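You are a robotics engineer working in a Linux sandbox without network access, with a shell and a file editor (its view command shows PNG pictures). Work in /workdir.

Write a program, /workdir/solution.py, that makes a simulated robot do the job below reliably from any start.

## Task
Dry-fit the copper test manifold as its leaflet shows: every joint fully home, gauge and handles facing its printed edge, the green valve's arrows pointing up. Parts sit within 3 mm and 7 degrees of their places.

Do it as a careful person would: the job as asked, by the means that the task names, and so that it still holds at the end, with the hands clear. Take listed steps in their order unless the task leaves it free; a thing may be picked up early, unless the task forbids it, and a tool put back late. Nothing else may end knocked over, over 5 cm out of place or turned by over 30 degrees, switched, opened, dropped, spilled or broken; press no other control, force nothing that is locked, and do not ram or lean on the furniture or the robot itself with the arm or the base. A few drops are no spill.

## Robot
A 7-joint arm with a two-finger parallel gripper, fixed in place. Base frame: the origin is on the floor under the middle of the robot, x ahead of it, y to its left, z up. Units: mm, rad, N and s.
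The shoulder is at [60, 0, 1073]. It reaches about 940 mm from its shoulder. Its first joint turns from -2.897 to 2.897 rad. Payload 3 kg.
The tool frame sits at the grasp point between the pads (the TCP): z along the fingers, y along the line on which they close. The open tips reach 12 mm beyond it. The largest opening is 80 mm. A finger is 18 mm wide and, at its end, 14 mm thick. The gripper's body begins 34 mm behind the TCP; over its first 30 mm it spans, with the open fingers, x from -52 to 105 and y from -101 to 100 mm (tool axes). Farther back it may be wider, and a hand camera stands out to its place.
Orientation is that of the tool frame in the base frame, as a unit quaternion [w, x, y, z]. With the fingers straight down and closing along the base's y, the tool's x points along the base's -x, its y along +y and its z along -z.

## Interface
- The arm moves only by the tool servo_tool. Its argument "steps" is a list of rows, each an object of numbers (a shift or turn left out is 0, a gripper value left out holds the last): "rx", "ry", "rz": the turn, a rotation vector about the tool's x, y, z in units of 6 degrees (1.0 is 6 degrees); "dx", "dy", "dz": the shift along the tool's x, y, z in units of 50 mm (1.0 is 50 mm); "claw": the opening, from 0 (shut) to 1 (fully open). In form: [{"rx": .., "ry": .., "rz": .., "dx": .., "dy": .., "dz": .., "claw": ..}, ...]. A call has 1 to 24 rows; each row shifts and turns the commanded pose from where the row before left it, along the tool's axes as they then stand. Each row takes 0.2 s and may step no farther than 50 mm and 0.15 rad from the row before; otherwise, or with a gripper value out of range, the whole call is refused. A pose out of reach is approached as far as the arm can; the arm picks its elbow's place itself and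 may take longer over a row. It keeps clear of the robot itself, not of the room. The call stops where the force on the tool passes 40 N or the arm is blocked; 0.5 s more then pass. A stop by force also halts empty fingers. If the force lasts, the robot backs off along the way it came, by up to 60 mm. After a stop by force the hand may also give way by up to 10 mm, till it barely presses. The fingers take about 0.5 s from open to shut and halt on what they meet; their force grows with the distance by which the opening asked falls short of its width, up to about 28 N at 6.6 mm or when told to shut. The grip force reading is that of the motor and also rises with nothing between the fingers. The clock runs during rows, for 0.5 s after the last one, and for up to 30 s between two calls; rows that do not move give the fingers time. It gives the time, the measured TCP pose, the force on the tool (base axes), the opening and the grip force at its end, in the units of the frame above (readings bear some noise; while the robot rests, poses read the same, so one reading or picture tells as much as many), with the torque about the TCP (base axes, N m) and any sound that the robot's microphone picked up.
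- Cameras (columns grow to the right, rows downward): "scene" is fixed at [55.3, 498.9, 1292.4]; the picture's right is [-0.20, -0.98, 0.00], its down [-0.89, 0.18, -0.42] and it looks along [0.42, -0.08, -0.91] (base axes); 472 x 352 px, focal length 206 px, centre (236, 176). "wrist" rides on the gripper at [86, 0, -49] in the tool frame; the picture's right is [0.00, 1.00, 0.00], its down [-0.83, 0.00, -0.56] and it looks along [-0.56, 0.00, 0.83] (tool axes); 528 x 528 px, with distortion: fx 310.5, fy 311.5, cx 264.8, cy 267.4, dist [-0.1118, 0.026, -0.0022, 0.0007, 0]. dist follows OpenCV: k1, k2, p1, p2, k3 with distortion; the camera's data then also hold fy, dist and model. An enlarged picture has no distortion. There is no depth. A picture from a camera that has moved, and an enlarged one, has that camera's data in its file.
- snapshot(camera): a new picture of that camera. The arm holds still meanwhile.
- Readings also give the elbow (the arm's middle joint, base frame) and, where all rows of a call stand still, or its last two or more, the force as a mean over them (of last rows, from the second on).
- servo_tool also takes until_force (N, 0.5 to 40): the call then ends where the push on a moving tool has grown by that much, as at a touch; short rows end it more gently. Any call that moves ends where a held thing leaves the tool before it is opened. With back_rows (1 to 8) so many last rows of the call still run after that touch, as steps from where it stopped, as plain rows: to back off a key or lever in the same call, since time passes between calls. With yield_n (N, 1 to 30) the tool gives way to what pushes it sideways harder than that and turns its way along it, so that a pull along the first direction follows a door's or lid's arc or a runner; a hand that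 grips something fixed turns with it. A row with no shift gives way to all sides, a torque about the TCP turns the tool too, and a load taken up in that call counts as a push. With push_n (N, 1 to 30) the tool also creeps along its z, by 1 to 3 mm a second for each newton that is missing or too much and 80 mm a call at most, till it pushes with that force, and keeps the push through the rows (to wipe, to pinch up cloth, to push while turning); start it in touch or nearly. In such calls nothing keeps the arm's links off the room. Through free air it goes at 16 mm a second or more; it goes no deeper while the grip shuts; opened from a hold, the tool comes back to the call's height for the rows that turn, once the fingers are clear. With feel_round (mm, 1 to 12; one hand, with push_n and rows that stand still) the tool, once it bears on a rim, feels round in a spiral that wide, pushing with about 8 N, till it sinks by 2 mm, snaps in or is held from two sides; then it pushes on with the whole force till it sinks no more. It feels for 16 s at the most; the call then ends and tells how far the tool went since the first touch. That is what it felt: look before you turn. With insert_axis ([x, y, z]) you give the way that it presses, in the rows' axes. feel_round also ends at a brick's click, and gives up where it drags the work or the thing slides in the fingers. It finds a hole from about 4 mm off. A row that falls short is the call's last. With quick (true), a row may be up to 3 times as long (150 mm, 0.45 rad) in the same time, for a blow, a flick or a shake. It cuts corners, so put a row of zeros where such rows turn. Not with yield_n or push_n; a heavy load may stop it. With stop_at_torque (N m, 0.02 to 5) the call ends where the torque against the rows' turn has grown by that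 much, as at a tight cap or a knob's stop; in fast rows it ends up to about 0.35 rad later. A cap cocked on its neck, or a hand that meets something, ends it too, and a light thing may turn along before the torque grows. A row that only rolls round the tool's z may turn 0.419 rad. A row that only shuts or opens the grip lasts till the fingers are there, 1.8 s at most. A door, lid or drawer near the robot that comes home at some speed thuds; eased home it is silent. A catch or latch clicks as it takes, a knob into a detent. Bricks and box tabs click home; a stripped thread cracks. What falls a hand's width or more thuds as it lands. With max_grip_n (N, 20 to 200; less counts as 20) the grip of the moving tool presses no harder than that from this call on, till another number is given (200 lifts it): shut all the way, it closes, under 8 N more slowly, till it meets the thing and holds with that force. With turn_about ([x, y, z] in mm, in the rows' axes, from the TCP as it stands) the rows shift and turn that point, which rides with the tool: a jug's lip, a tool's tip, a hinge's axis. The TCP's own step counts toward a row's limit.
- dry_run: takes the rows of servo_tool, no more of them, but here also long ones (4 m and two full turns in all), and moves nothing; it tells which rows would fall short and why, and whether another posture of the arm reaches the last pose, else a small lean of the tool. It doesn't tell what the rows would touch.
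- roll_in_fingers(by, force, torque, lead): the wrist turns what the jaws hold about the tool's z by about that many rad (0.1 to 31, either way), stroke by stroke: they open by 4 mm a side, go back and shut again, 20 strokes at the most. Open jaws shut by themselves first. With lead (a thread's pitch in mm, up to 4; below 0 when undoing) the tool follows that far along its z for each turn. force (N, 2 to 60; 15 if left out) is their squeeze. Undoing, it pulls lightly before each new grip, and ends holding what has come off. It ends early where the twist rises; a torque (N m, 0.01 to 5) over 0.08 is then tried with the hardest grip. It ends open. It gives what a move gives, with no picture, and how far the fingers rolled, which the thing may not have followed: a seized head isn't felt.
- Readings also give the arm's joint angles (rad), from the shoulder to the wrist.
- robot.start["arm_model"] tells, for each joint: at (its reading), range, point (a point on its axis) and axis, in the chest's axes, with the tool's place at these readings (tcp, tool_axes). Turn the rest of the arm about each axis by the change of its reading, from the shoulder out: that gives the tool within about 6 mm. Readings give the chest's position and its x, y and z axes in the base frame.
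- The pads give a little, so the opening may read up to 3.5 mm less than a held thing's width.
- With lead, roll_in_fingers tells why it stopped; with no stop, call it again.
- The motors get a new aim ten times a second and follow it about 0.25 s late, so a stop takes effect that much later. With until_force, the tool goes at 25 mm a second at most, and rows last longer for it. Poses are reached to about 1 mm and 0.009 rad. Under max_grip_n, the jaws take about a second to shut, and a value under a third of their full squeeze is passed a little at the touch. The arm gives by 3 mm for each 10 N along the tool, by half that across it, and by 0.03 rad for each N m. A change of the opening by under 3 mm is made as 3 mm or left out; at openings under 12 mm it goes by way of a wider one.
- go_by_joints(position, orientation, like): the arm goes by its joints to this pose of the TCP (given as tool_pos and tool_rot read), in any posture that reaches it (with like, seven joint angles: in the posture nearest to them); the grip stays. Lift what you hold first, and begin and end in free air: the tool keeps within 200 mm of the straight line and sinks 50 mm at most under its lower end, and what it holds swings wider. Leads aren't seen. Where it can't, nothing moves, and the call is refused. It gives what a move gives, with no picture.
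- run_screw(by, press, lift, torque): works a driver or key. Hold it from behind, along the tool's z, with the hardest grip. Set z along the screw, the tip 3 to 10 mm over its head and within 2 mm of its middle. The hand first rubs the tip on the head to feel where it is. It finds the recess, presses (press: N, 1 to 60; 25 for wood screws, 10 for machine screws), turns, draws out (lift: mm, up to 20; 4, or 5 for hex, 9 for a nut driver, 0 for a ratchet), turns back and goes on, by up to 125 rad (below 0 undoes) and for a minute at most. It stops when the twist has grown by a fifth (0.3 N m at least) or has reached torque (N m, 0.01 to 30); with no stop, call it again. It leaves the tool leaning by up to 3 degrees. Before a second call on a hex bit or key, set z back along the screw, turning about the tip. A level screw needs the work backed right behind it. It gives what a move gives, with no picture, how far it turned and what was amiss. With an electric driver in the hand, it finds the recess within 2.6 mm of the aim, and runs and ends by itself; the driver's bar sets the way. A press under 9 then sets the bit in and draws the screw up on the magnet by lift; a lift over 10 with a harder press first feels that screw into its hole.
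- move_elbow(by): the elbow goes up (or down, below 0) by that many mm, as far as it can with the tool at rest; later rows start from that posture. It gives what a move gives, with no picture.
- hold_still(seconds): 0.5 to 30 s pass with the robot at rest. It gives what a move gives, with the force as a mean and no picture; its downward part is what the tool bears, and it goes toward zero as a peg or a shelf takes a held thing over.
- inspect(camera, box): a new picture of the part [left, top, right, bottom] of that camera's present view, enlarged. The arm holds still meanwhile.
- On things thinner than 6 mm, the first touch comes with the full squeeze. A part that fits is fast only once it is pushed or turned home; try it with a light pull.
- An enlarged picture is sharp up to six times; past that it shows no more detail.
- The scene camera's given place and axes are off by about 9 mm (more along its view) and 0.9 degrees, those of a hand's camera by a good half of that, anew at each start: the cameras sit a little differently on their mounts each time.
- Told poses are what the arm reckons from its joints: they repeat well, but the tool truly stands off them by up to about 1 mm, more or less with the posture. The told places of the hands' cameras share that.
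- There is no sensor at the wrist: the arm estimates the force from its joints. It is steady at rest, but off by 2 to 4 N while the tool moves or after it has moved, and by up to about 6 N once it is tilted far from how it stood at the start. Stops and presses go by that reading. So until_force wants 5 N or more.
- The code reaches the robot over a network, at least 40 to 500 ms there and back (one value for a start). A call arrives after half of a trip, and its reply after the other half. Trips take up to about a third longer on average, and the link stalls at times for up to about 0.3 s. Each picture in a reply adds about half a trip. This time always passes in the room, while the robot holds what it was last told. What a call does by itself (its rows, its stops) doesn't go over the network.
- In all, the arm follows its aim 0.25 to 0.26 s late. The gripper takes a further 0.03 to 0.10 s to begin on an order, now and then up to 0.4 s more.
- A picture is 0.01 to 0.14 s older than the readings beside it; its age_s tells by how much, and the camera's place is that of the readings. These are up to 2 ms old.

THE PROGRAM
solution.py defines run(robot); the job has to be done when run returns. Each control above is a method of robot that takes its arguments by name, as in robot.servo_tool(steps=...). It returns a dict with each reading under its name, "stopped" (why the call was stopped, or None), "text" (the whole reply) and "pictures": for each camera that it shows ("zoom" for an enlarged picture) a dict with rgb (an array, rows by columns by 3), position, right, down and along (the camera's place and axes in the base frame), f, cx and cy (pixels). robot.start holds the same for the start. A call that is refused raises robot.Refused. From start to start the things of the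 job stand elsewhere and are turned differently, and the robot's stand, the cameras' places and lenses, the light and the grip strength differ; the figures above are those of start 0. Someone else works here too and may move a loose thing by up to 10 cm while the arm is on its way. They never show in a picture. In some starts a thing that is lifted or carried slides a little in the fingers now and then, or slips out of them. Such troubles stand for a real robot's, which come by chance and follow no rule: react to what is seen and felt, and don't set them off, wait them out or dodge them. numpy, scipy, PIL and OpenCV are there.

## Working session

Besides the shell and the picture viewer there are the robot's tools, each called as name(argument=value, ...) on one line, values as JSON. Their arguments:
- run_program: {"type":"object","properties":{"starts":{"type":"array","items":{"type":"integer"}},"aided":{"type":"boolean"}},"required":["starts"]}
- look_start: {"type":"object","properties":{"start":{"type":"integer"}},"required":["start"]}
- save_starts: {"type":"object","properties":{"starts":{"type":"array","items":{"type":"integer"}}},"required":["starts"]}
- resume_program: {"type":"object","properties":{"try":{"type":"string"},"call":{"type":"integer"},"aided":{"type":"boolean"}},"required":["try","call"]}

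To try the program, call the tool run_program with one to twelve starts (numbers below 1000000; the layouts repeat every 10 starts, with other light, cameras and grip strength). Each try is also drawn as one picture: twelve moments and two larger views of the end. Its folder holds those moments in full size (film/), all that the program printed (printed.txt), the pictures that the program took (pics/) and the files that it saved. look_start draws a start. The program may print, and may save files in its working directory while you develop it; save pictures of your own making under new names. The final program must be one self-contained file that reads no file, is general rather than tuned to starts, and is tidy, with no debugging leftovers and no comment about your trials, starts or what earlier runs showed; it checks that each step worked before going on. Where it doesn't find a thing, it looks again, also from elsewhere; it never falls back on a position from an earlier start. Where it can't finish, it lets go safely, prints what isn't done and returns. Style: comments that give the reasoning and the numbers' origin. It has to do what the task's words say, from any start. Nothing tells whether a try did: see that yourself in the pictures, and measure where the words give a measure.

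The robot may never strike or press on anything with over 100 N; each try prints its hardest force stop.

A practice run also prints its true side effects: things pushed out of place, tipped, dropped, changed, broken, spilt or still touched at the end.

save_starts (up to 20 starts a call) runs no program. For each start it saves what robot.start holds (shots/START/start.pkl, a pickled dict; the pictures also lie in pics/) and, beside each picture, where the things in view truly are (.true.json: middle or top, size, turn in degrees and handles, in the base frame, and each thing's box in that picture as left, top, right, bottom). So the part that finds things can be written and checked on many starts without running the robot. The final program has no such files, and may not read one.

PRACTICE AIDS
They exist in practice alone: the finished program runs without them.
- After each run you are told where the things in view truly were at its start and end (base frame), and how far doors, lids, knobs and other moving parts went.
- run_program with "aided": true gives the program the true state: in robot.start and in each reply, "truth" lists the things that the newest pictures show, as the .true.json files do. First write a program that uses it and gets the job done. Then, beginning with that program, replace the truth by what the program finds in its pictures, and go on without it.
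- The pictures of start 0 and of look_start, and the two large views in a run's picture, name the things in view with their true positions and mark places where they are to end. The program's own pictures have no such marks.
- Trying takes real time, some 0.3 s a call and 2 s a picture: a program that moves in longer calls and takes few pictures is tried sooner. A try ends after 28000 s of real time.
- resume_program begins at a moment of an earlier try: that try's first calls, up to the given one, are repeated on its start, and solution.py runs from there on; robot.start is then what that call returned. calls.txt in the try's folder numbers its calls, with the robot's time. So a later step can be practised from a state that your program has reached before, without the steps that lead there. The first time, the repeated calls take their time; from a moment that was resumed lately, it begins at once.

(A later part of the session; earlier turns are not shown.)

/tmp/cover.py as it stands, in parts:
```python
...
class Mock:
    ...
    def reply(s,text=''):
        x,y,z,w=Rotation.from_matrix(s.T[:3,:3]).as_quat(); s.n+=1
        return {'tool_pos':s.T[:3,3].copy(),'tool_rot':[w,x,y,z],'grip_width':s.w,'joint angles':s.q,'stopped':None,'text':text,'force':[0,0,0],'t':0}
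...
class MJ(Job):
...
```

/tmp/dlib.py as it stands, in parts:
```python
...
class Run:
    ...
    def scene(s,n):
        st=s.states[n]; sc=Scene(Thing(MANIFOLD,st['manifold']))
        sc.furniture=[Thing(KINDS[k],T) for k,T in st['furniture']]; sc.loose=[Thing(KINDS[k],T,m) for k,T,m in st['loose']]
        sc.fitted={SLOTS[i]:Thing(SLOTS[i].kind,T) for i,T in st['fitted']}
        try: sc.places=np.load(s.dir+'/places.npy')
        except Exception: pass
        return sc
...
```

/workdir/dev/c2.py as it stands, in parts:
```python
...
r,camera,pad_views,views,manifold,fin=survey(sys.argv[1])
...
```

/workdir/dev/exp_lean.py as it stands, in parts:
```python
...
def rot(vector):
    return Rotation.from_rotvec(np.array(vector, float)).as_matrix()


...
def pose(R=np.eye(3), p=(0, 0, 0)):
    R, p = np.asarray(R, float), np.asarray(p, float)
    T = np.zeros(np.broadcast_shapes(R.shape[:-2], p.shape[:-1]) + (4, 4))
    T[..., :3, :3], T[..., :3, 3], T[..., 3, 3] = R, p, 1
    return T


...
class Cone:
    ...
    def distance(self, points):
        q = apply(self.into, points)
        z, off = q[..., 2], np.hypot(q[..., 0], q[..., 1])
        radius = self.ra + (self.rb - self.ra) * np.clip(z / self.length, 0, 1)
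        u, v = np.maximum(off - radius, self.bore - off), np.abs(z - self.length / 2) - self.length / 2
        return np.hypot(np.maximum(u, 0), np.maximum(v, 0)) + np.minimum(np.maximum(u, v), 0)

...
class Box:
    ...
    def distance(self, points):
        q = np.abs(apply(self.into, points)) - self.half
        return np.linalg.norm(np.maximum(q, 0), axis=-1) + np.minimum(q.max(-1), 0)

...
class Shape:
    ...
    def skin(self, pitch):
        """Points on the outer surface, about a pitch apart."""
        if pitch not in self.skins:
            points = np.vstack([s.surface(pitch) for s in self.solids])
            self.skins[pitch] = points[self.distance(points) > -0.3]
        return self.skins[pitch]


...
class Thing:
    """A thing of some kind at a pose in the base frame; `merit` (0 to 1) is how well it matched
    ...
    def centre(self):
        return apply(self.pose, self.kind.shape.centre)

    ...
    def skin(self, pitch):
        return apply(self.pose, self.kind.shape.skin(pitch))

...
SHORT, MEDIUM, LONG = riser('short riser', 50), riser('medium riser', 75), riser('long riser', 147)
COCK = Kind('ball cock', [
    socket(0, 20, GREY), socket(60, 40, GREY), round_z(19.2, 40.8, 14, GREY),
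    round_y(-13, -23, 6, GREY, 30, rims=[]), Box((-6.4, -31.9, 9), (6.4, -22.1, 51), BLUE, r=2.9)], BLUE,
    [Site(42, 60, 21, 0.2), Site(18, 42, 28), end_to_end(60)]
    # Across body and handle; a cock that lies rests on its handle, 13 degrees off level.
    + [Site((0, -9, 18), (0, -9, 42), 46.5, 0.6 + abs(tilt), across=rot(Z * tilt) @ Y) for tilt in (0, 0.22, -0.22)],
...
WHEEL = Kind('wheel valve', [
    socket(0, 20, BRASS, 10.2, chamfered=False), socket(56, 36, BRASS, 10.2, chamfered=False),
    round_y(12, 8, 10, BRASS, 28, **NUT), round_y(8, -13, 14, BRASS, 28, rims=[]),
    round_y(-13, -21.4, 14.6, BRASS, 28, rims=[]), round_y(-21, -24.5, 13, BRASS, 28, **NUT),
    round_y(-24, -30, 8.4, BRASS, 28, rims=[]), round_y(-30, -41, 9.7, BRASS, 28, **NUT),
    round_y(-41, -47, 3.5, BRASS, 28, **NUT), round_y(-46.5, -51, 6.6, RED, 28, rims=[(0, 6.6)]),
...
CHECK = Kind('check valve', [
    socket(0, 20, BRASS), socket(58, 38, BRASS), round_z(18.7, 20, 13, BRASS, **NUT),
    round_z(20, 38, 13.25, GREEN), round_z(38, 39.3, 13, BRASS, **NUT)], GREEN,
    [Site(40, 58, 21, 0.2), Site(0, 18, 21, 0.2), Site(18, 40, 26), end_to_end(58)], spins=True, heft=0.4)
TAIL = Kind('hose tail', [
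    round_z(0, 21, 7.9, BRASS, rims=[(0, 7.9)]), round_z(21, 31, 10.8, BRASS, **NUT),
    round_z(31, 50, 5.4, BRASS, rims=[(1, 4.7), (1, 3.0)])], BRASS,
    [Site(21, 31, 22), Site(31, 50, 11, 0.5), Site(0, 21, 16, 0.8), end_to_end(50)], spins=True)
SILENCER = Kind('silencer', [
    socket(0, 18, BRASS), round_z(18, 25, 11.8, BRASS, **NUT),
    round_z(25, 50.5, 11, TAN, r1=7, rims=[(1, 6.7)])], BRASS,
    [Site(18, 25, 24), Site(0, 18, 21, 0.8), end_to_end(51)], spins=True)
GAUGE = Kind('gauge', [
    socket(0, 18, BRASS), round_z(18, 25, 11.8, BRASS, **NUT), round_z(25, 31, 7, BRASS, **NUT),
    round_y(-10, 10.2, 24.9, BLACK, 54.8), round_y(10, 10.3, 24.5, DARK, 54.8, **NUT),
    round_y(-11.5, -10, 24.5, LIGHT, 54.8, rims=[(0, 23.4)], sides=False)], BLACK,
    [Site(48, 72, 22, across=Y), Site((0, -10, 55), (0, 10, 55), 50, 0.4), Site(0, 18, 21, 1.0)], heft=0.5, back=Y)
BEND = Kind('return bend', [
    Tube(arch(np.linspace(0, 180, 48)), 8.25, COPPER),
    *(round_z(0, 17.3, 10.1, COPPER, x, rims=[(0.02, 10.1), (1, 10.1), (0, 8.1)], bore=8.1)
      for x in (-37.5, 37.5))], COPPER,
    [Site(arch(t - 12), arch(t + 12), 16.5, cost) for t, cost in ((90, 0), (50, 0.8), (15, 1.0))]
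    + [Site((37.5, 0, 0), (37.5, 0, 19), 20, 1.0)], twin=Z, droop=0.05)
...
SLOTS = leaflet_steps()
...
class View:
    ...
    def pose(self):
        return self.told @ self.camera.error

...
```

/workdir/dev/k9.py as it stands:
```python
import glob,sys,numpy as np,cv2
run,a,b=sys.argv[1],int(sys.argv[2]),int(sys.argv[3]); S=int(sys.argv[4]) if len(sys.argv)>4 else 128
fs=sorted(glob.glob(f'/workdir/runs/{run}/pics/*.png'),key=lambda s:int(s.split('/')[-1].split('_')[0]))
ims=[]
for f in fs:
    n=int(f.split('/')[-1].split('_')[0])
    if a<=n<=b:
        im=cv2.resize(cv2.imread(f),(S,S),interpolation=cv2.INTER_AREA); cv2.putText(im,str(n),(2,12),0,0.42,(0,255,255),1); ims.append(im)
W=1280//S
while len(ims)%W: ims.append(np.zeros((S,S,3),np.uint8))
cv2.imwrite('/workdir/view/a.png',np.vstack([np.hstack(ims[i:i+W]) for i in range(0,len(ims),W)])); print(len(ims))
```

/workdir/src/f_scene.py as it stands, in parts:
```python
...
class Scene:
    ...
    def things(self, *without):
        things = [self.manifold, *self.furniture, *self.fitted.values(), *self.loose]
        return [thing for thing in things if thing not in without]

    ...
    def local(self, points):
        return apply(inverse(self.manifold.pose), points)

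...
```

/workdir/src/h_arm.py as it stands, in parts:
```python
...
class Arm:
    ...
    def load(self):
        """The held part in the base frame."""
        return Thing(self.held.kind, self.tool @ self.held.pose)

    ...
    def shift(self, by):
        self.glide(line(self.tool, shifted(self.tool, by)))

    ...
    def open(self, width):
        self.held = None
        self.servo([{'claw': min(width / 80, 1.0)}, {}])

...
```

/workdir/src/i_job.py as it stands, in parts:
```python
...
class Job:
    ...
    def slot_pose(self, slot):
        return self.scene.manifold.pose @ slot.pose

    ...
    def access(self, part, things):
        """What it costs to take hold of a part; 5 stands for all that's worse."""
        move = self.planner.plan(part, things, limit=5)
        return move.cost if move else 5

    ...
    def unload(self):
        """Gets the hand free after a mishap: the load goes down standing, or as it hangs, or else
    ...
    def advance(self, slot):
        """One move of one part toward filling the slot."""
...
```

```bash
cd /workdir && cat dev/m6.py; grep -v '# dev' src/g_plan.py | sed -n 1,290p
```

```text
# whole builds in the kinematic mock, from surveyed scenes
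from cover import *
RUNS='044_start140 044_start141 044_start142 044_start143 044_start144 043_start135 043_start136 043_start137 043_start138 043_start139'.split()
for name in RUNS[int(sys.argv[1])::2]:
    t=time.time(); r=Run(name); n=min(k for k in r.states if r.states[k].get('loose') and r.states[k]['held'])
    n=max(k for k in r.states if k<n and len(r.states[k].get('loose',()))>=16 or k==min(r.states)); sc=r.scene(n)
    lens=pickle.load(open(f'/workdir/shots/{10+int(name[-1])}/start.pkl','rb'))
    rb=Mock(lens); job=MJ(rb); job.rb=rb; arm=job.arm; arm.picture=lambda *a:None; job.scene=sc; job.planner.bench=sc.bench; arm.ceiling=sc.bench+340
    arm.now=rb.reply(); arm.shift(Z*60); job.story=[]
    put=job.put_down
    def pd(goal): job.story[-1]+='@%d,%d'%tuple(sc.local(goal[:3,3])[:2]); put(goal)
    job.put_down=pd
    for k in range(60):
        s=next((s for s in SLOTS if s not in sc.fitted),None)
        if s is None: break
        try:
            if arm.held: job.unload()
            else: job.advance(s)
            sc.sound=set(sc.fitted)
        except (Mishap,Lost) as e: job.story.append('!'+str(e)[:30])
    print(name,len(sc.fitted),'steps',k,[x for x in job.story if x[0]!='F'],'cost',round(sum(float(x[5:].split('/')[0]) for x in job.story if x[0]=='F'),1),round(time.time()-t),'s',flush=True)


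# ----------------------------------------------------------------------------- planning

PALM_SHAPE = Shape(PALM)
PALM_POINTS = PALM_SHAPE.skin(11)
FINGER_POINTS = Shape(fingers(2)).skin(4.5)
PLAY = 13.0         # how much wider than a part the fingers open to go round it
LIFT = 46.0         # a part goes straight up and down by so much, out of a cup or onto a joint
CLOSE = 5.0         # a push begins so far from the part
STAND_OFF = 70.0    # from so far back along the fingers, the hand camera looks straight at a part
TO_CAMERA = unit(np.array([86.0, 0, -49]))      # from the TCP, in the tool's axes


def hand_points(opening):
    """Points on the fingers at one opening or several."""
    return FINGER_POINTS + np.multiply.outer(np.asarray(opening) / 2 - 1, np.sign(FINGER_POINTS[:, 1:2]) * Y)


def opening_for(width, skew):
    """How far the fingers (18 mm wide) open for a part that lies askew between them."""
    return np.minimum(width / np.cos(skew) + 18 * np.tan(abs(skew)) + PLAY, 80)


def skewed(T, skew):
    return pose(rot(Z * skew) @ T[..., :3, :3], T[..., :3, 3])


class Grips:
    """All ways to hold one kind of part: tool poses in its frame, with widths and costs."""

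    def __init__(self, kind):
        columns = zip(*(self.on_site(kind, site) for site in kind.sites))
        self.poses, self.widths, self.costs = (np.concatenate(column) for column in columns)
        self.levers = kind.heft * np.cross(apply(inverse(self.poses), kind.balance[None])[:, 0], Y)

    @staticmethod
    def on_site(kind, site):
        length, axis = np.linalg.norm(site.b - site.a), unit(site.b - site.a)
        if site.across is None:
            closings = rot(np.outer(np.arange(1 if kind.spins else 16) * np.pi / 8, axis)) @ frame_along(axis)[:, 0]
        else:
            closings = [site.across, -site.across]
        stops = site.a + np.outer(np.linspace(-3, length + 3, int(min(length, 60) / 4.5) + 3), axis)
        poses, costs = [], []
        for y in closings:
            for z in rot(np.outer(np.arange(32) * np.pi / 16, y)) @ frame_along(y)[:, 0]:
                # Only a part that may have to be turned over is ever held from below.
                if z[2] > 0.2 and kind is not CHECK:
                    continue
                # Stopping short of the middle lets the tips clear the bench beside a lying part.
                aside = z - (z @ axis) * axis
                for short in (0, 3, 5.6, 8.2) if np.linalg.norm(aside) > 0.5 else (0,):
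                    poses.append(pose(np.column_stack([np.cross(y, z), y, z]), stops - short * unit(aside)))
                    costs.append(np.full(len(stops), site.cost + 0.04 * short))
        poses, costs = np.concatenate(poses), np.concatenate(costs)

        # The pads span x from -8.3 to 8.3 and z from -5.6 to 10.1; their outer millimetre doesn't count.
        spine = apply(inverse(poses), np.linspace(site.a, site.b, int(length) + 1))
        touch = ((np.abs(spine[..., 0]) < 7.4) & (np.abs(spine[..., 2] - 2.25) < 6.9)).sum(1)
        poses, costs = poses[touch >= 6], (costs + 1.2 * ramp(touch, 14, 0))[touch >= 6]

        # Neither the closing fingers nor the palm may meet any other bit of the part.
        skin, free = kind.shape.skin(3), []
        for chunk in np.array_split(inverse(poses), len(poses) // 400 + 1):
            points = apply(chunk, skin)
            x, y, z = np.abs(points[..., 0]), np.abs(points[..., 1]), points[..., 2]
            outer = (site.width + PLAY) / 2 + np.where(z < -8, 29, 17)
            swept = (x < np.where(z < -8, 12.5, 10.5)) & (z < 13.5) & (y > site.width / 2 + 0.5) & (y < outer)
            swept[z < -28] |= PALM_SHAPE.gap(points[z < -28].T) < 4
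            free.append(~swept.any(1))
        free = np.concatenate(free)
        return poses[free], np.full(free.sum(), float(site.width)), costs[free]


grips_of = lru_cache(None)(Grips)


def equivalents(kind, flips=True):
    """The turns that leave a part as it was."""
    spins = pose(rot(np.outer(np.arange(24 if kind.spins else 1) * np.pi / 12, Z)))
    return np.concatenate([spins @ flip for flip in kind.same[:2 if flips else 1]])


def alike(part):
    """All poses that a part may be said to have; if it spins, they include those that lie level."""
    roll = heading(part.pose[2]) if part.kind.spins else 0.0
    return part.pose @ pose(rot(Z * roll)) @ equivalents(part.kind)


# The poses in which a move may find or leave a part, a fee for each, and how much the hand's lean
# counts there. A lying part may also be taken askew: the closing pads turn it square to themselves.
End = namedtuple('End', 'poses fees weight skew', defaults=[0.0])

# A way to take a part to a goal. `grip` is the tool's pose in the part's frame; `source` and
# `goal` are the part's poses as it's taken and as it's put.
Move = namedtuple('Move', 'part grip width skew source goal cost')


class Planner:
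    """Chooses grips, viewpoints and ways that keep the arm clear of what the scene holds."""

    def __init__(self, chain):
        self.chain, self.bench = chain, -np.inf
        self.refused = []       # tool poses that the arm turned out not to reach
        self.pushes_made = 0

    def slack(self, poses, points, things):
        """The room (mm) to spare at each tool pose, for the palm and for these points on the
        fingers and their load. The palm's points are coarser and it swings more, so it needs more."""
        tips, palm = apply(poses, points), apply(poses, PALM_POINTS)
        return np.min([np.minimum(gap(tips, things) - 1, tips[..., 2] - self.bench).min(1),
                       0.7 * (np.minimum(gap(palm, things, 30) - 3, palm[..., 2] - self.bench).min(1) - 4)], 0)

    def link_slack(self, postures, things):
        """The room to spare between the wrist and forearm, taken as balls of 62 mm, and the things
        or the robot's own column."""
        _, points, axes = self.chain.forward(postures)
        wrist, fore = points[:, 5], unit(points[:, 3] - points[:, 5])
        balls = np.stack([wrist, wrist + 65 * axes[:, 5], wrist - 65 * axes[:, 5], points[:, 6] - 120 * axes[:, 6]]
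                         + [wrist + along * fore for along in (80, 160, 240)], 1)
        room = np.minimum(gap(balls, things, 80), balls[..., 2] - self.bench)
        column = np.clip(balls, self.chain.shoulder - 1e3 * Z, self.chain.shoulder + 80 * Z)
        return np.minimum(room.min(1) - 62, np.linalg.norm(balls - column, axis=2)[:, :4].min(1) - 215)

    def reach_costs(self, poses, things):
        """Little where the arm reaches a pose at ease, infinite where it can't."""
        postures, ease = (values[:, 0] for values in self.chain.postures(poses))
        fine = (ease > -0.25) & (self.link_slack(postures, things) > 6)
        for T in self.refused:
            fine &= np.abs(poses - T)[:, :3].dot([150, 150, 150, 1]).max(1) > 50
        return np.where(fine, 6 * (0.5 - ease) ** 2, np.inf)

    def visit_costs(self, poses, openings, things, leaving=False):
        """The cost of bringing the open hand to each pose along its fingers, if it can also rise
        from there with a load and back out. For leaving a part, half the way out does at a pinch."""
        costs = np.zeros(len(poses))
        stations = (0, 0, 1.5), (1, 0, 0.5), (0, 1, 0), (1 / 3, 0, 0), (2 / 3, 0, 0), (0, 0.5, 0), (1, 1, 0)
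        for back, up, weight in stations:
            live = np.flatnonzero(np.isfinite(costs))
            if len(live):
                moved = shifted(poses[live] @ pose(p=-back * STAND_OFF * Z), up * LIFT * Z)
                slack = self.slack(moved, hand_points(openings[live]), things)
                costs[live] += np.where(slack > 4.5 * back + up, weight * np.exp(-np.abs(slack) / 3.5), np.inf)
        live = np.flatnonzero(np.isfinite(costs))
        if len(live):
            stops = np.concatenate([poses[live] @ pose(p=-back * STAND_OFF * Z) for back in (0, 0.5, 1)])
            there, halfway, out = self.reach_costs(stops, things).reshape(3, -1)
            costs[live] += np.maximum(there, np.minimum(out, halfway + 2) if leaving else out)
        return costs

    def lean_costs(self, grips, places, weight):
        """For each grip and place of the part, a cost for the hand's lean, and for the lever by
        which the part's weight swivels it between the pads (the wheel valve creeps at 15 mm), and
        for a camera right over it, which sees neither its tilt nor the joint below. It's infinite
        if the hand would lie flat, reach into the bench or be too far out."""
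        up = np.einsum('pj,gjk->gpk', places[:, 2], grips.poses)
        room = self.chain.most_room(*(np.einsum('pij,gj->gpi', places[:, :3], grips.poses[..., k]) for k in (3, 2)))
        corners = np.vstack([box.corners for box in PALM[:4]])
        lowest = np.min([up[..., :3] @ corner for corner in corners], 0) - 4
        lowest = np.minimum(lowest, 12 * up[..., 2] - 9 * np.abs(up[..., 0])) + up[..., 3]
        lean = np.arccos(np.clip(-up[..., 2], -1, 1))
        moment = np.einsum('gpk,gk->gp', up[..., :3], grips.levers)
        blind = ramp(up[..., :3] @ TO_CAMERA, 0.9, 0.99)
        costs = weight * ((lean / 0.8) ** 2 + (moment / 14) ** 2 + 3 * weight * blind) + ramp(room, 0.5, 0) ** 2
        return np.where((lean < 1.65) & (lowest > self.bench) & (room > 0.08), costs, np.inf)

    def plan(self, part, things, goal=None, source=None, limit=9.0):
        """The cheapest Move that takes the part from where it is (or from another End) to the goal,
        or None; without a goal, the cheapest way to take hold of it. Each grip's costs at both
        ends begin as lower bounds. The most promising are worked out in full, till a finished
        grip is near enough to the best bound; the longer that takes, the less it asks."""
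        grips = grips_of(part.kind)
        ends = [source or End(alike(part), 0.0, 0.5)] + ([goal] if goal else [])
        costs = [self.lean_costs(grips, end.poses, end.weight) + end.fees for end in ends]
        if ends[0].skew:
            costs[0][grips.widths >= 50] = np.inf       # taken by its ends, it would jam instead
        known = [np.isinf(cost) for cost in costs]

        def totals(costs):
            return grips.costs + sum(cost.min(1) for cost in costs)

        for enough in np.arange(0.2, 6, 0.1):
            sure = [np.where(done, cost, np.inf) for cost, done in zip(costs, known)]
            best, least = totals(sure).argmin(), totals(sure).min()
            if least < min(totals(costs).min() + enough, limit):
                places = [end.poses[cost[best].argmin()] for end, cost in zip(ends, sure)]
                return Move(part, grips.poses[best], grips.widths[best], ends[0].skew, places[0], places[-1], least)
            if totals(costs).min() >= limit:
                return None
            for end, cost, done in zip(ends, costs, known):
                # What each grip would cost with each place, if its other end is at its best. A
                # little chance spreads the work over different grips.
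                hope = np.where(done, np.inf, cost + (totals(costs) - np.minimum(cost.min(1), 1e3))[:, None]).ravel()
                order = np.flatnonzero(hope < min(least, limit))
                order = order[np.argsort(hope[order] + enough * RANDOM.random(len(order)))[:120]]
                g, p = np.unravel_index(order, cost.shape)
                tools = skewed(end.poses[p] @ grips.poses[g], end.skew)
                openings = opening_for(grips.widths[g], end.skew)
                cost[g, p] += self.visit_costs(tools, openings, things + [part] if end.skew else things, end is goal)
                done[g, p] = True
        return None

    def take(self, part, things, limit=9.0):
        """A good way to take hold of a part, askew if need be, or None."""
        best = None
        for skew in (0, 0.35, -0.35, 0.7, -0.7):
            source = End(alike(part), 3 * abs(skew), 0.5, skew)
            best = self.plan(part, things, source=source, limit=best.cost if best else limit) or best
            if best and best.cost < 4:
                break
        return best

    def place(self, held, opening, things, goals, fees):
        """The goal that is cheapest for a part already in the hand, or None."""
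        tools = goals @ inverse(held.pose)
        costs = fees + angle_between(tools[:, :3, 2], -Z) ** 2
        costs += self.visit_costs(tools, np.full(len(tools), opening), things)
        return goals[costs.argmin()] if np.isfinite(costs.min()) else None

    def plan_push(self, part, way, things, stick=None):
        """The tool pose from which the shut fingertips, or a stick that they hold, going along `way`,
        push the part through about its balance point; None if the hand or the part has no room."""
        ahead, middle, skin = unit(way), apply(part.pose, part.kind.balance), part.skin(3)
        pusher, opening = (stick.skin(3), 16.0) if stick else (hand_points(0), 0.0)
        # It may slide along an edge at a slight angle.
        lengths = np.arange(0, np.linalg.norm(way), 10)
        room = gap(skin + lengths[:, None, None] * ahead, things).min(1)
        if (room < min(room[0], 0) - 1.5 - lengths / 7).any():
            return None
        axes = np.array([ahead, np.cross(Z, ahead), Z])
        skin = (skin - middle) @ axes.T
        lane = skin[np.abs(skin[:, 1]) < 16]
        # The same poses are tried each time, so that answers for different things can be compared.
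        dice = np.random.default_rng(self.pushes_made)
        leans, headings = dice.normal(0, 0.35, (1500, 3)) * (X + Y), np.outer(dice.uniform(-np.pi, np.pi, 1500), Z)
        poses, costs = [], []
        for lean, R in zip(leans, rot(leans) @ rot(headings) @ downward(0)):
            tips = pusher @ (axes @ R).T
            rise = skin[:, 2].min() + dice.uniform(2.5, 0.4 * np.ptp(lane[:, 2])) - tips[:, 2].min()
            tips = tips[tips[:, 2] + rise < lane[:, 2].max() + 3]
            front, aside = tips[tips[:, 0] > tips[:, 0].max() - 3], dice.uniform(-11, 11)
            place = lane[:, 0].min() - CLOSE - front[:, 0].max(), aside - front[:, 1].mean(), rise
            poses.append(pose(R, middle + place @ axes))
            costs.append(lean @ lean + abs(aside) / 8 + 4 / (np.ptp(front[:, 1]) + 4))
        poses, costs = np.array(poses), np.array(costs)
        for share in np.linspace(0, 1, len(lengths) // 3 + 2):
            live = np.flatnonzero(np.isfinite(costs))
            around, moved = things if share else things + [part], shifted(poses[live], share * way)
            costs[live] += self.visit_costs(moved, np.full(len(live), opening), around) / 3
            if stick and len(live):
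                costs[live[self.slack(moved, pusher, around) < 1]] = np.inf
        return poses[costs.argmin()] if np.isfinite(costs.min()) else None

    def viewpoints(self, camera, target, distances, pitches, things, lowest=0.0):
        """Tool poses from which the camera looks at the target, the directions of those looks,
        and their costs."""
        radial = heading(target - self.chain.shoulder)
        tilt = np.arcsin(camera.in_tool[2, 2])      # how far it looks down when the fingers do
        poses, costs = [], []
        for turn in np.arange(12) * np.pi / 6:
            for pitch in np.radians(pitches):
                R = downward(radial + turn, tilt - pitch)
                for k, distance in enumerate(distances):
                    eye = target - distance * R @ camera.in_tool[:3, 2]
                    poses.append(pose(R, eye - R @ camera.in_tool[:3, 3]))
                    costs.append(0.4 * k)
        poses, costs = np.array(poses), np.array(costs)
        fine = (self.slack(poses, hand_points(80), things) > 18) & (poses[:, 2, 3] > lowest)
        poses, costs = poses[fine], costs[fine]
        if len(poses):
            costs = costs + self.reach_costs(poses, things)
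        poses, costs = poses[np.isfinite(costs)], costs[np.isfinite(costs)]
        return poses, poses[:, :3, :3] @ camera.in_tool[:3, 2], costs

    def climb(self, T, height, points, things):
        """Clear legs from a pose up to a height, or None. A hand that leans in under something
        has to back out first."""
        need, back = min(self.slack(T[None], points, things)[0] - 2, 0), -STAND_OFF * T[:3, 2]
        for way in (0 * back, back, back * (X + Y), 2 * back):
            legs = [line(T, shifted(T, way)), line(shifted(T, way), self.raised(shifted(T, way), height))]
            if all(self.slack(leg, points, things).min() > need for leg in legs):
                return legs

    def passable(self, path, points, things, margin):
        """Whether a path leaves the margin to spare; at its ends there may be less, if that soon grows."""
        slack, steps = self.slack(path, points, things), np.arange(len(path))
        need = np.minimum(max(slack[0], 4) - 1.5 + steps, max(slack[-1], 4) - 1.5 + steps[::-1])
        return (slack > np.minimum(need, margin)).all()
```

```bash
cd /workdir && export OMP_NUM_THREADS=1 OPENBLAS_NUM_THREADS=1 && cat > dev/m7.py <<'EOF'
from cover import *
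r=Run('043_start137'); n=min(k for k in r.states if r.states[k].get('loose') and r.states[k]['held'])
n=max(k for k in r.states if k<n and len(r.states[k].get('loose',()))>=16 or k==min(r.states)); sc=r.scene(n)
print(sc.manifold.pose[:3,3],[(f.kind.name,f.centre.round()) for f in sc.furniture])
L=[(SHORT,536,628,755,0),(COCK,567,28,760,8),(SHORT,435,545,755,0),(GAUGE,506,-66,788,91),(MEDIUM,695,480,785,0),(WHEEL,745,55,757,13),(TAIL,545,426,755,0),(MEDIUM,695,535,785,0),(CHECK,721,154,759,0),(SHORT,676,324,774,0),(BEND,447,308,763,167),(LONG,695,590,821,0),(SHORT,628,314,774,0),(COCK,428,144,760,72),(SHORT,749,547,755,0),(SILENCER,513,-152,773,0)]
sc.loose=[]
for k,x,y,z,t in L:
    R=rot(Z*np.radians(t))@k.standing; sk=k.shape.skin(3)@R.T; c=(sk.min(0)+sk.max(0))/2
    sc.loose.append(Thing(k,pose(R,np.array([x,y,z])-c),0.8))
bad=sc.loose[9]
sc.furniture=[f for f in sc.furniture if all(f.distance(t.centre)>5 for t in sc.loose)]
print([(f.kind.name,f.centre.round()) for f in sc.furniture])
lens=pickle.load(open('/workdir/shots/17/start.pkl','rb'))
rb=Mock(lens); job=MJ(rb); job.rb=rb; arm=job.arm; arm.picture=lambda *a:None; job.scene=sc; job.planner.bench=sc.bench; arm.ceiling=sc.bench+340
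arm.now=rb.reply(); arm.shift(Z*60); job.story=[]
put=job.put_down
def pd(goal): job.story[-1]+='@%d,%d'%tuple(sc.local(goal[:3,3])[:2]); put(goal)
job.put_down=pd
for k in range(int(sys.argv[1])):
    s=next((s for s in SLOTS if s not in sc.fitted),None)
    if s is None: break
    if bad in sc.loose:
        empty=[q for q in SLOTS if q not in sc.fitted]; own=max(i for i,q in enumerate(empty) if q.kind is SHORT)
        gh=[Thing(q.kind,job.slot_pose(q)) for q in empty[:own]]
        print('  bad now',round(job.access(bad,job.things(bad)),2),'later',round(job.access(bad,job.things(bad)+gh),2))
    try:
        if arm.held: job.unload()
        else: job.advance(s)
        sc.sound=set(sc.fitted)
    except (Mishap,Lost) as e: job.story.append('!'+str(e)[:30])
    print(s.name, job.story[-1:],flush=True)
EOF
cd dev && time python m7.py 12; cd ..; python dev/k9.py 074_start8457 60 182 213; grep -v '# dev' src/f_scene.py | sed -n 235,400p
```

```text
[660.04 220.37 729.5 ] [('pipe board', array([600., 535., 746.])), ('fittings board', array([ 624., -106.,  746.])), ('leaflet', array([902., 124., 862.]))]
[('pipe board', array([600., 535., 746.])), ('fittings board', array([ 624., -106.,  746.])), ('leaflet', array([902., 124., 862.]))]
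  bad now 0.14 later 5
the short riser over socket 1 ['awhee0.7/21/3-3@115,-129']
  bad now 0.14 later 5
the short riser over socket 1 ['Fshor0.2/16/0-0']
  bad now 0.26 later 5
the short riser over socket 5 ['Fshor0.4/16/11-11']
the medium riser over socket 2 ['Fmedi0.1/16/11-11']
the medium riser over socket 3 ['Fmedi0.9/16/34-34']
the long riser over socket 4 ['Flong0.9/16/34-34']
the ball cock over socket 1 ['ashor3.1/16/34-34@-140,-140']
the ball cock over socket 1 ['Fball0.3/28/11-11']
the ball cock over socket 5 ['Fball0.8/21/11-11']
the wheel valve over socket 2 ['Fwhee0.6/21/3-0']
the check valve over socket 3 ['Fchec1.4/21/11-11']
the short riser over socket 1 ['Fshor0.1/16/0-0']
30
            found, score = search(kind, sheets, guesses,
                                  lambda _, T: 1e4 * np.maximum(self.local(T[:, :3, 3])[:, 1] - high[1], 0),
                                  free=[1, 1, 0, 0, 0, 1], keep=32)
            # The boards differ only in what stands on them, which takes the full pictures to see.
            options = [polish(Thing(kind, found @ pose(rot(Z * turn))), views, self.things(), FLAT, (5, 2, 1))
                       for kind in kinds for turn in ([0, np.pi] if kinds is boards else [0])]
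            if score <= 0:
                continue
            # A board's top edge may be taken for its foot. That holds the fit some 6 mm off, where the
            # pegs don't tell which way round it stands. So it's begun again from beside the best
            # place, and turned round, for as long as that helps.
            best, before = max(options, key=lambda option: option.merit), 0.0
            while best.merit > before + 0.02:
                options = [polish(Thing(best.kind, best.pose @ change), views, self.things(), FLAT, (3, 2, 1))
                           for change in (*pose(p=6 * np.array([0 * X, X, -X, Y, -Y])), pose(rot(Z * np.pi)))]
                best, before = max([best, *options], key=lambda option: option.merit), best.merit
            self.furniture.append(best)

    def map_bench(self, views):
        """Finds where the bench is, by its plain grey; the floor and the next table are tinted."""
        x, y = np.meshgrid(np.arange(-620, 621, 10), np.arange(-420, 321, 10))
        points = apply(self.manifold.pose, np.dstack([x, y, 0 * x]))
        seen = grey = 0
        for view in (view.resized(0.4) for view in views):
            bare = (view.clear() > 0) & np.isinf(view.render(self.things())[0])
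            plain = bare & (np.linalg.norm(view.tint(), axis=2) < 0.07) & (view.rgb.max(2) > 50)
            uv = view.project(points)
            seen, grey = seen + sample(bare.astype(np.float32), uv), grey + sample(plain.astype(np.float32), uv)
        bench = ((seen > 0.9) & (grey > 0.5 * seen)) | (gap(points, self.things()) < 25)
        regions, _ = ndimage.label(ndimage.distance_transform_edt(np.pad(bench, 1))[1:-1, 1:-1] * 10 > 55)
        self.places = points[regions == regions[(x == 0) & (y == 0)]]

    def rested(self, part, views, known):
        """A part that is seen about on the bench is really on it; that fixes its distance better
        than two views do. It may still lie on something thin, or dip into a seam."""
        clearance = part.skin(3)[:, 2].min() - self.bench
        if abs(clearance) > 4:
            return part
        snapped = polish(Thing(part.kind, shifted(part.pose, -Z * clearance)), views, known, RESTING, (2, 1))
        return snapped if snapped.merit > 0.9 * part.merit else part

    def identify(self, seed, colour, views):
        """The part that best explains the colour at the seed, or None if none fits."""
        kinds, known = [kind for kind in MARKS[colour] if self.wanted(kind)], self.things()
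        views = sorted((v for v in views if v.sees(seed)), key=lambda v: -v.scale(seed))[:6]
        radius = max(kind.shape.reach for kind in kinds) * 1.6 + 10
        sheets = [Evidence(view.around(seed, radius, 0.9), known) for view in views]
        gains = [sample(sheet.gain[colour], sheet.view.project(seed + 3 * CUBE)).max() for sheet in sheets]
        if len(views) < 2 or np.mean(gains) < 0.15:
            return None
        # The leaflet bears nothing, though it shows pictures of pipes.
        near = [t for t in known if t.distance(seed) < radius and t.kind is not LEAFLET]

        def unrest(kind, poses):
            """A part doesn't reach into other things, nor float, nor is it a second skin of one."""
            points = apply(poses, kind.probes)
            gaps = gap(points, near)
            least = np.minimum(gaps, points[..., 2] - self.bench).min(1)
            return (60 * np.maximum(-2.5 - least, 0) + 12 * np.clip(least - 3, 0, 30)
                    + 900 * ramp((gaps < 1).mean(1), 0.55, 0.8))

        options = []
        for kind in kinds:
            # Parts mostly stand or lie level, so most of the guesses do.
            level = rot(np.outer(RANDOM.integers(4, size=300), X) * np.pi / 2) @ rot(
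                np.outer(RANDOM.integers(4, size=300), Z) * np.pi / 2)
            turns = np.vstack([any_heading(300) @ kind.standing, any_heading(300) @ level,
                               Rotation.random(400, random_state=RANDOM).as_matrix()])
            options.append((kind, *search(kind, sheets, guesses_at(kind, colour, [seed], turns), unrest)))
        best = max(score for *_, score in options)
        if best < 60:
            return None
        # Turned end for end or back to front a part covers nearly the same pixels, and so do the
        # small brass parts among each other; fine edges have to decide between these.
        options = [(kind, T) for kind, T, score in options if score > 0.75 * best]
        options += [(kind, search(kind, sheets, (T @ kind.flip(axis))[None], unrest, keep=1)[0]) for kind, T in options
                    for axis in {TAIL: [X], SILENCER: [X], GAUGE: [Z], BEND: [X]}.get(kind, [])]
        things = [polish(Thing(kind, T), views, known, FREE, (2, 1)) for kind, T in options]
        scores = [support(thing, sheets) - unrest(thing.kind, thing.pose[None])[0] for thing in things]
        # In a close call, a kind that is still short is likelier than one of which all parts are known.
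        odds = [score * t.merit * (1 if t.kind in self.missing() else 0.85) for score, t in zip(scores, things)]
        thing = self.rested(things[np.argmax(odds)], views, known)
        seen, right = np.sum([sheet.tally(thing) for sheet in sheets], 0)
        thing.merit *= min(right / max(seen, 0.8) / 0.7, 1) * min(max(scores) / 150, 1)
        return thing if thing.merit > 0.4 else None

    def shows(self, thing, views, instead_of=None):
        """How much of the thing the views should show, and what share of that has its colour."""
        reach = thing.kind.shape.reach
        views = [view.around(thing.centre, reach + 5, 0.9) for view in views if view.sees(thing.centre)]
        seen, right = sum((Evidence(view, self.things(thing, instead_of)).tally(thing) for view in views), np.zeros(2))
        return seen, right / max(seen, 1e-3)

    def review(self, views, middle, size):
        """Brings the loose parts up to date in a box of this size, square to the manifold. Each
        find explains its pixels away, so that nothing is counted twice. Gives the new finds."""
        for thing in list(self.loose):
            seen, right = self.shows(thing, views)
            if seen > 0.8 and right < 0.4:
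                self.loose.remove(thing)
        frame, finds, tried = self.manifold.pose, [], []
        low, high = (self.local(middle) + side * np.array(size) / 2 for side in (-1, 1))
        low[2] = max(low[2], 6)
        for _ in range(2):
            sheets = (Evidence(view.resized(min(0.6, 0.7 / view.scale(middle))), self.things()) for view in views)
            before = len(finds)
            for colour, field in zip(MARKS, volume(sheets, list(MARKS), frame, low, high, 4)):
                for _, seed in peaks(field, frame, low, 4, 0.1)[:40] if any(map(self.wanted, MARKS[colour])) else []:
                    if gap(seed, self.things()) < 4 or any(
                            c == colour and np.linalg.norm(seed - p) < 20 for c, p in tried):
                        continue
                    found = self.identify(seed, colour, views)
                    if found:
                        finds.append(found)
                        self.loose.append(found)
                    else:
                        tried.append((colour, seed))
            if len(finds) == before:
                break
        return finds
real	1m6.545s
user	1m4.890s
sys	0m0.669s
```

View /workdir/view/a.png

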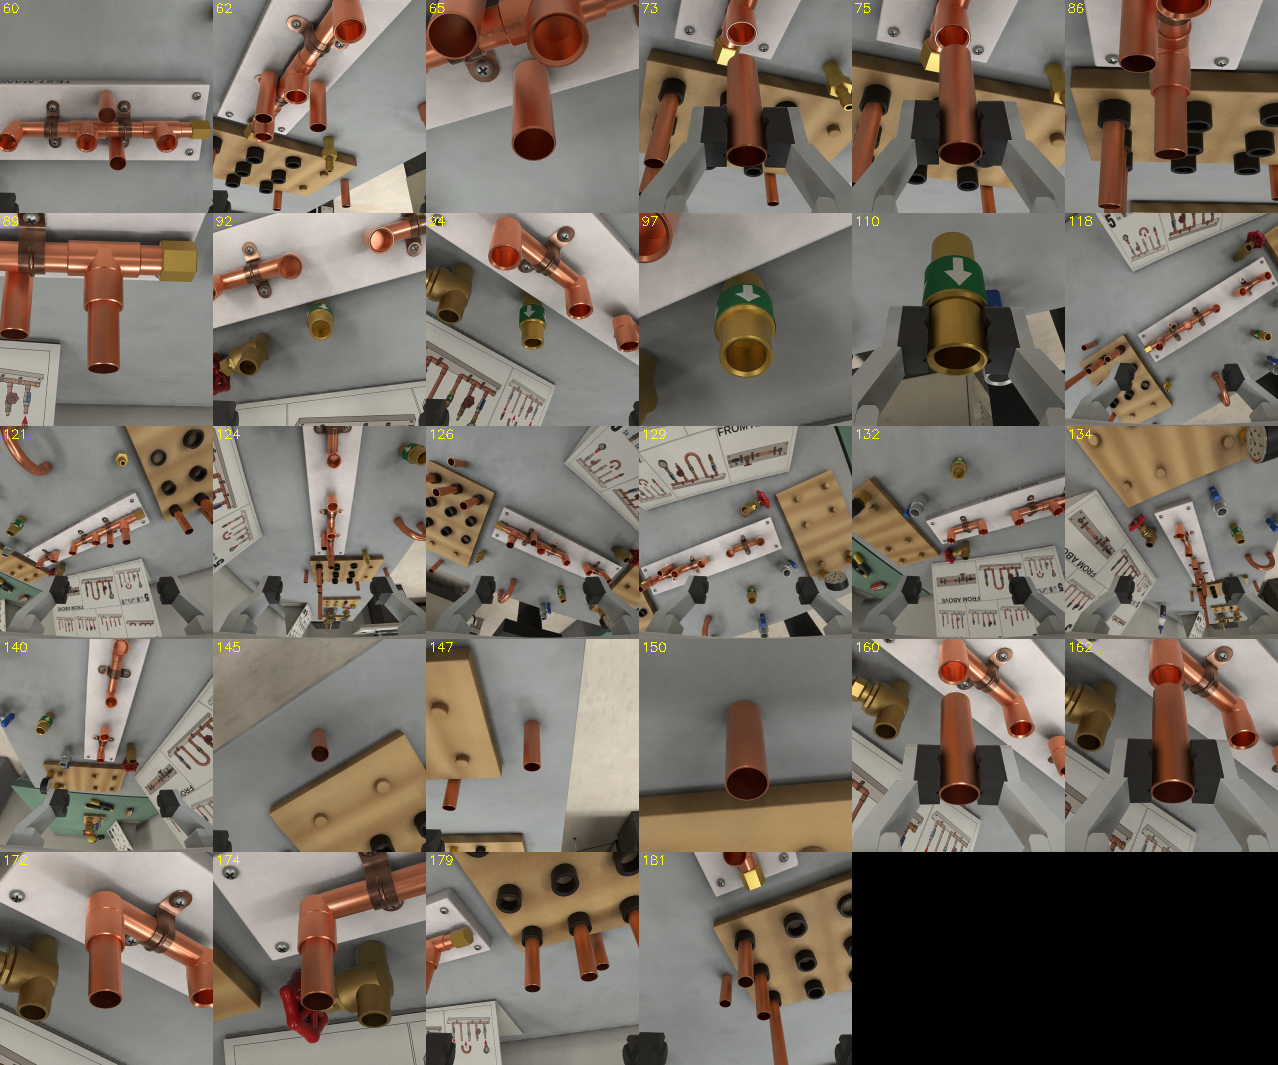

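```bash
cd /workdir && python dev/k9.py 074_start8457 661 675 320
```

```text
4
```

View /workdir/view/a.png

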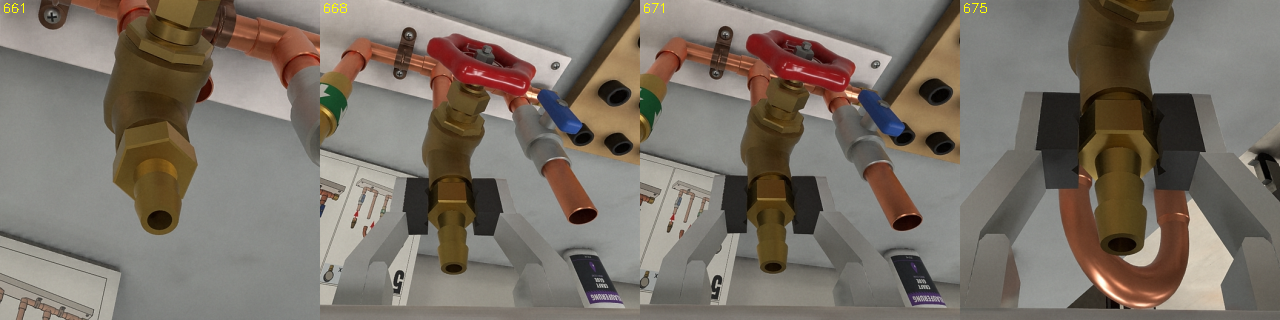

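```bash
cd /workdir && grep -n "class Slot" -A42 src/b_models.py; grep -n "def draw_off" -A28 src/i_job.py; grep -n "def in_the_way" -A38 src/i_job.py; grep -n "class MJ" -A40 dev/cover.py | head -60
```

```text
189:class Slot:
190-    """A place in the assembly. It stands on other slots, or on a socket given by its number."""
191-
192-    def __init__(self, kind, *on):
193-        self.kind, self.below = kind, [slot for slot in on if isinstance(slot, Slot)]
194-        self.columns = [slot.columns[0] for slot in self.below] or list(on)
195-        # The sockets' mouths are 60 mm above the bench.
196-        self.foot = max([slot.foot + slot.kind.height for slot in self.below], default=60) - JOINT
197-        along = np.array([SOCKETS[column - 1] for column in self.columns])
198-        self.pose, self.joints = pose(p=(along.mean(), 0, self.foot)), along - along.mean()
199-        self.name = f"the {kind.name} over socket {' and '.join(map(str, self.columns))}"
200-
201-
202-def leaflet_steps():
203-    """The slots in the leaflet's order. Within a step the low parts come first, so that the hand
204-    doesn't have to work beside a tall one."""
205-    r1, r5, r2, r3, r4 = Slot(SHORT, 1), Slot(SHORT, 5), Slot(MEDIUM, 2), Slot(MEDIUM, 3), Slot(LONG, 4)
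206-    v1, v5, v2, v3 = Slot(COCK, r1), Slot(COCK, r5), Slot(WHEEL, r2), Slot(CHECK, r3)
207-    s1, s5, tail, s3 = Slot(SHORT, v1), Slot(SHORT, v5), Slot(TAIL, v2), Slot(SHORT, v3)
208-    return [r1, r5, r2, r3, r4, v1, v5, v2, v3, s1, s5, tail, s3,
209-            Slot(SILENCER, s5), Slot(GAUGE, s1), Slot(BEND, s3, r4)]
210-
211-
212-SLOTS = leaflet_steps()
213-
214-
215-def fingers(opening, pad=0.0):
216-    """The two fingers in the tool's frame, in slices, since they spread toward the palm."""
217-    half = opening / 2
218-    return [Box((-x - pad, side * (half - pad), z0 - pad), (x + pad, side * (half + y + pad), z1 + pad), ANY)
219-            for side in (1, -1)
220-            for x, y, z0, z1 in ((9, 14.5, -10, 12), (10.5, 20, -20, -10), (10.5, 26.5, -36, -20))]
221-
222-
223-# The rest of the hand in the tool's frame: palm, motor box, camera, its bracket, wrist flange.
224-PALM = [Box((-22, -103, -55), (22, 110, -34), ANY), Box((-32, -103, -105), (32, 110, -55), ANY),
225-        Box((-52, -26, -100), (-30, 26, -42), ANY), Box((68, -19, -76), (106, 19, -34), ANY),
226-        Box((20, -9, -105), (80, 9, -55), ANY), round_z(-210, -105, 46, ANY),
227-        Box((-30, -90, -170), (30, 0, -105), ANY)]
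228-PALM_FACE = Box((-22, -100, -45), (21, 100, -34), ANY)      # what the hand camera may show of it
414:    def draw_off(self, slot):
415-        """Draws the load most of the way off its joint. It may jam there and take the part below along.
416-        A side force of some 15 N, the way that the stack leans, binds the lower joints harder by
417-        their longer levers; a picture then has to show that they have stayed."""
418-        arm, scene, home, rise = self.arm, self.scene, self.arm.tool, Z * (JOINT - 4)
419-        below = [scene.fitted[other] for other in slot.below]
420-
421-        def came_along(part, view):
422-            known = self.things(part) + [arm.load]
423-            stayed, risen = (polish(Thing(part.kind, T), [view], known, RESTING, (1.5, 0.7)).merit
424-                             for T in (part.pose, shifted(part.pose, rise)))
425-            log('draw off', part.kind.name, stayed, risen)  # dev
426-            return risen > stayed + 0.08
427-
428-        for lean in (2.5, 3.5, 3.5):
429-            start = shifted(home, -lean * scene.manifold.pose[:3, 1])
430-            arm.glide(np.concatenate([line(arm.tool, start), line(start, shifted(start, rise), 1.5)]))
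431-            view = arm.picture_of(np.vstack([arm.load.skin(10), *(part.skin(10) for part in below)]), 12)
432-            if not any(came_along(part, view) for part in below):
433-                return
434-            arm.feel(line(arm.tool, shifted(home, -4 * Z), 2), 15)
435-        scene.fitted[slot] = arm.load
436-        self.withdraw()
437-        raise Mishap(f'{slot.name} does not come off alone')
438-
439-    def put_down(self, goal):
440-        """Sets the load down on the bench, by touch."""
441-        arm = self.arm
442-        self.carry(goal, LIFT)
260:    def in_the_way(self, chosen):
261-        """A part that lies where a slot is, or that the hand would no longer get at with ease once
262-        the slots before its own are filled."""
263-        empty = [slot for slot in SLOTS if slot not in self.scene.fitted]
264-        for part in self.scene.needed():
265-            own = max((i for i, slot in enumerate(empty) if slot.kind is part.kind), default=len(empty))
266-            ghosts = [Thing(slot.kind, self.slot_pose(slot)) for slot in empty[:own]]
267-            away = gap(part.skin(6), ghosts, 220).min()
268-            # For a part far out, the arm stretches low over the bench.
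269-            far = np.linalg.norm((part.centre - self.arm.chain.shoulder)[:2]) > 760
270-            if part is chosen or (away > (220 if part.lies else 120) and not far):
271-                continue
272-            later = self.access(part, self.things(part, chosen) + ghosts)
273-            if away < 4 or (later > 1.8 and later > self.access(part, self.things(part)) + 1):
274-                return part
275-            if later == 5 and part.lies and self.access(part, self.things(*self.scene.loose) + ghosts) == 5:
276-                return part
277-
278-    def blocker(self, part, works):
279-        """The next part to take away so that something `works` among the things that are left, or
280-        None. All other parts are thought away, and put back one by one as long as it still works:
281-        first the fitted ones, from the bottom up."""
282-        fitted = self.scene.fitted
283-        below = {fitted[slot]: [fitted.get(other) for other in slot.below] for slot in SLOTS if slot in fitted}
284-        gone = [*below, *(t for t in self.scene.needed() if t is not part)]
285-        if works(self.things(part, *gone)) is None:
286-            return None
287-        for thing in list(gone):
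288-            rest = [t for t in gone if t is not thing]
289-            if not set(below.get(thing, ())) & set(gone) and works(self.things(part, *rest)) is not None:
290-                gone = rest
291-        tops = [t for t in gone[::-1] if not any(t in lower for lower in below.values())]
292-        return next((t for t in tops if self.planner.take(t, self.things(t))), None)
293-
294-    def pushes(self, part, stick):
295-        """Ways to push a lying part along its axis, a little off that, or across it, the best
296-        first: to where it can be gripped, or at least to a freer and nearer place."""
297-        fixed, remoteness, options = [self.scene.manifold, *self.scene.furniture], self.scene.remoteness, []
298-        turns = np.add.outer((0, np.pi), (0, 0.45, -0.45, np.pi / 2)) + heading(part.pose[:3, 2])
23:class MJ(Job):
24-    def examine(s,part):
25-        s.tour(part.centre,2,(240,320),(38,52,70),70,part); return part,[]
26-    def measure(s,slot): return 0,0,[]
27-    def check_load(s,*a): pass
28-    def take_stock(s,*a): pass
29-    def draw_off(s,*a): pass
30-    def handle(s,mv,views,slot=None):
31-        s.story.append(('F' if slot else 'a')+mv.part.kind.name[:4]+f'{mv.cost:.1f}/{mv.width:.0f}/'+(f's{mv.skew}/' if mv.skew else '')+'-'.join(str(round(np.degrees(angle_between((T @ mv.grip)[:3, 2], -Z)))) for T in (mv.source, mv.goal)))
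32-        s.rb.width=mv.width; Job.handle(s,mv,views,slot)
33-    def pick_up(s,mv,views): s.rb.width=mv.width; Job.pick_up(s,mv,views)
34-    def nudge(s,part,way):
35-        s.rb.width*=bool(s.arm.held); c=part.centre; Job.nudge(s,part,way); s.story.append('NS'[bool(s.arm.held)]+str((s.scene.local(part.centre)-s.scene.local(c)).round()[:2]))
36-    def insert(s,slot,nominal):
37-        s.carry(nominal,LIFT); s.arm.settle(nominal@inverse(s.arm.held.pose)); s.scene.fitted[slot]=Thing(slot.kind,nominal); s.withdraw()
38-    def put_down(s,goal):
39-        s.carry(goal,LIFT); s.arm.settle(goal@inverse(s.arm.held.pose)); s.scene.loose.append(s.arm.load); s.withdraw()
40-def rest_for(kind,mode,rng):
41-    if mode=='stand': return kind.standing
42-    if mode=='upside': return rot(X*np.pi)
43-    if kind is WHEEL: return [rot(X*0.17)@rot(Y*np.pi/2),rot(X*np.pi/2)][int(rng.random()<0.2)]
44-    if kind is COCK: return [rot(X*-0.25)@rot(Y*np.pi/2),rot(X*np.pi/2)][int(rng.random()<0.2)]
45-    if kind is GAUGE: return rot(X*np.pi/2*rng.choice([-1,1]))
46-    if kind is TAIL: return rot(X*np.radians(84))
47-    if kind is SILENCER: return rot(X*np.radians(99))
48-    return rot(X*(np.pi/2+0.05*(kind is BEND)))
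49-def setup(seed,kind,mode):
50-    rng=np.random.default_rng(seed); s=10+seed%10
51-    rb=Mock(pickle.load(open(f'/workdir/shots/{s}/start.pkl','rb'))); job=MJ(rb); job.rb=rb; arm=job.arm; arm.picture=lambda *a:None
52-    Mp,f,l,pl=pickle.load(open(f'/workdir/dev/scene{s}.pkl','rb')); sc=job.scene=Scene(Thing(MANIFOLD,Mp))
53-    x,y=np.meshgrid(np.arange(-600,421,10),np.arange(-215,260,10)); sc.places=apply(Mp,np.dstack([x,y,0*x]).reshape(-1,3))
54-    sc.furniture=[Thing(KINDS[n],T) for n,T in f]; job.planner.bench=sc.bench; arm.ceiling=sc.bench+340
55-    slots=[x for x in SLOTS if x.kind is kind]; slot=slots[rng.integers(len(slots))]
56-    R=rot(Z*rng.uniform(-np.pi,np.pi))@rest_for(kind,mode,rng)@rot(Z*0.13*kind.spins)
57-    leaf=[t for t in sc.furniture if t.kind is LEAFLET][0]
58-    while True:
59-        p=apply(Mp,(rng.uniform(-260,260),rng.uniform(-130,130),0) if mode=='near' else (rng.uniform(-470,460),rng.uniform(-245,130),0)); T=pose(R,p-R@kind.shape.centre)
60-        T[2,3]+=sc.bench-apply(T,kind.shape.skin(3))[:,2].min(); part=Thing(kind,T)
61-        if gap(part.skin(3),sc.things()).min()>1.5 and apply(inverse(leaf.pose),p)[1]<0: break
62-    if mode=='near' and kind in (SHORT,MEDIUM,LONG,CHECK):   # it rolls, and swings along what it meets
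63-        side=rng.choice([-1,1])
```

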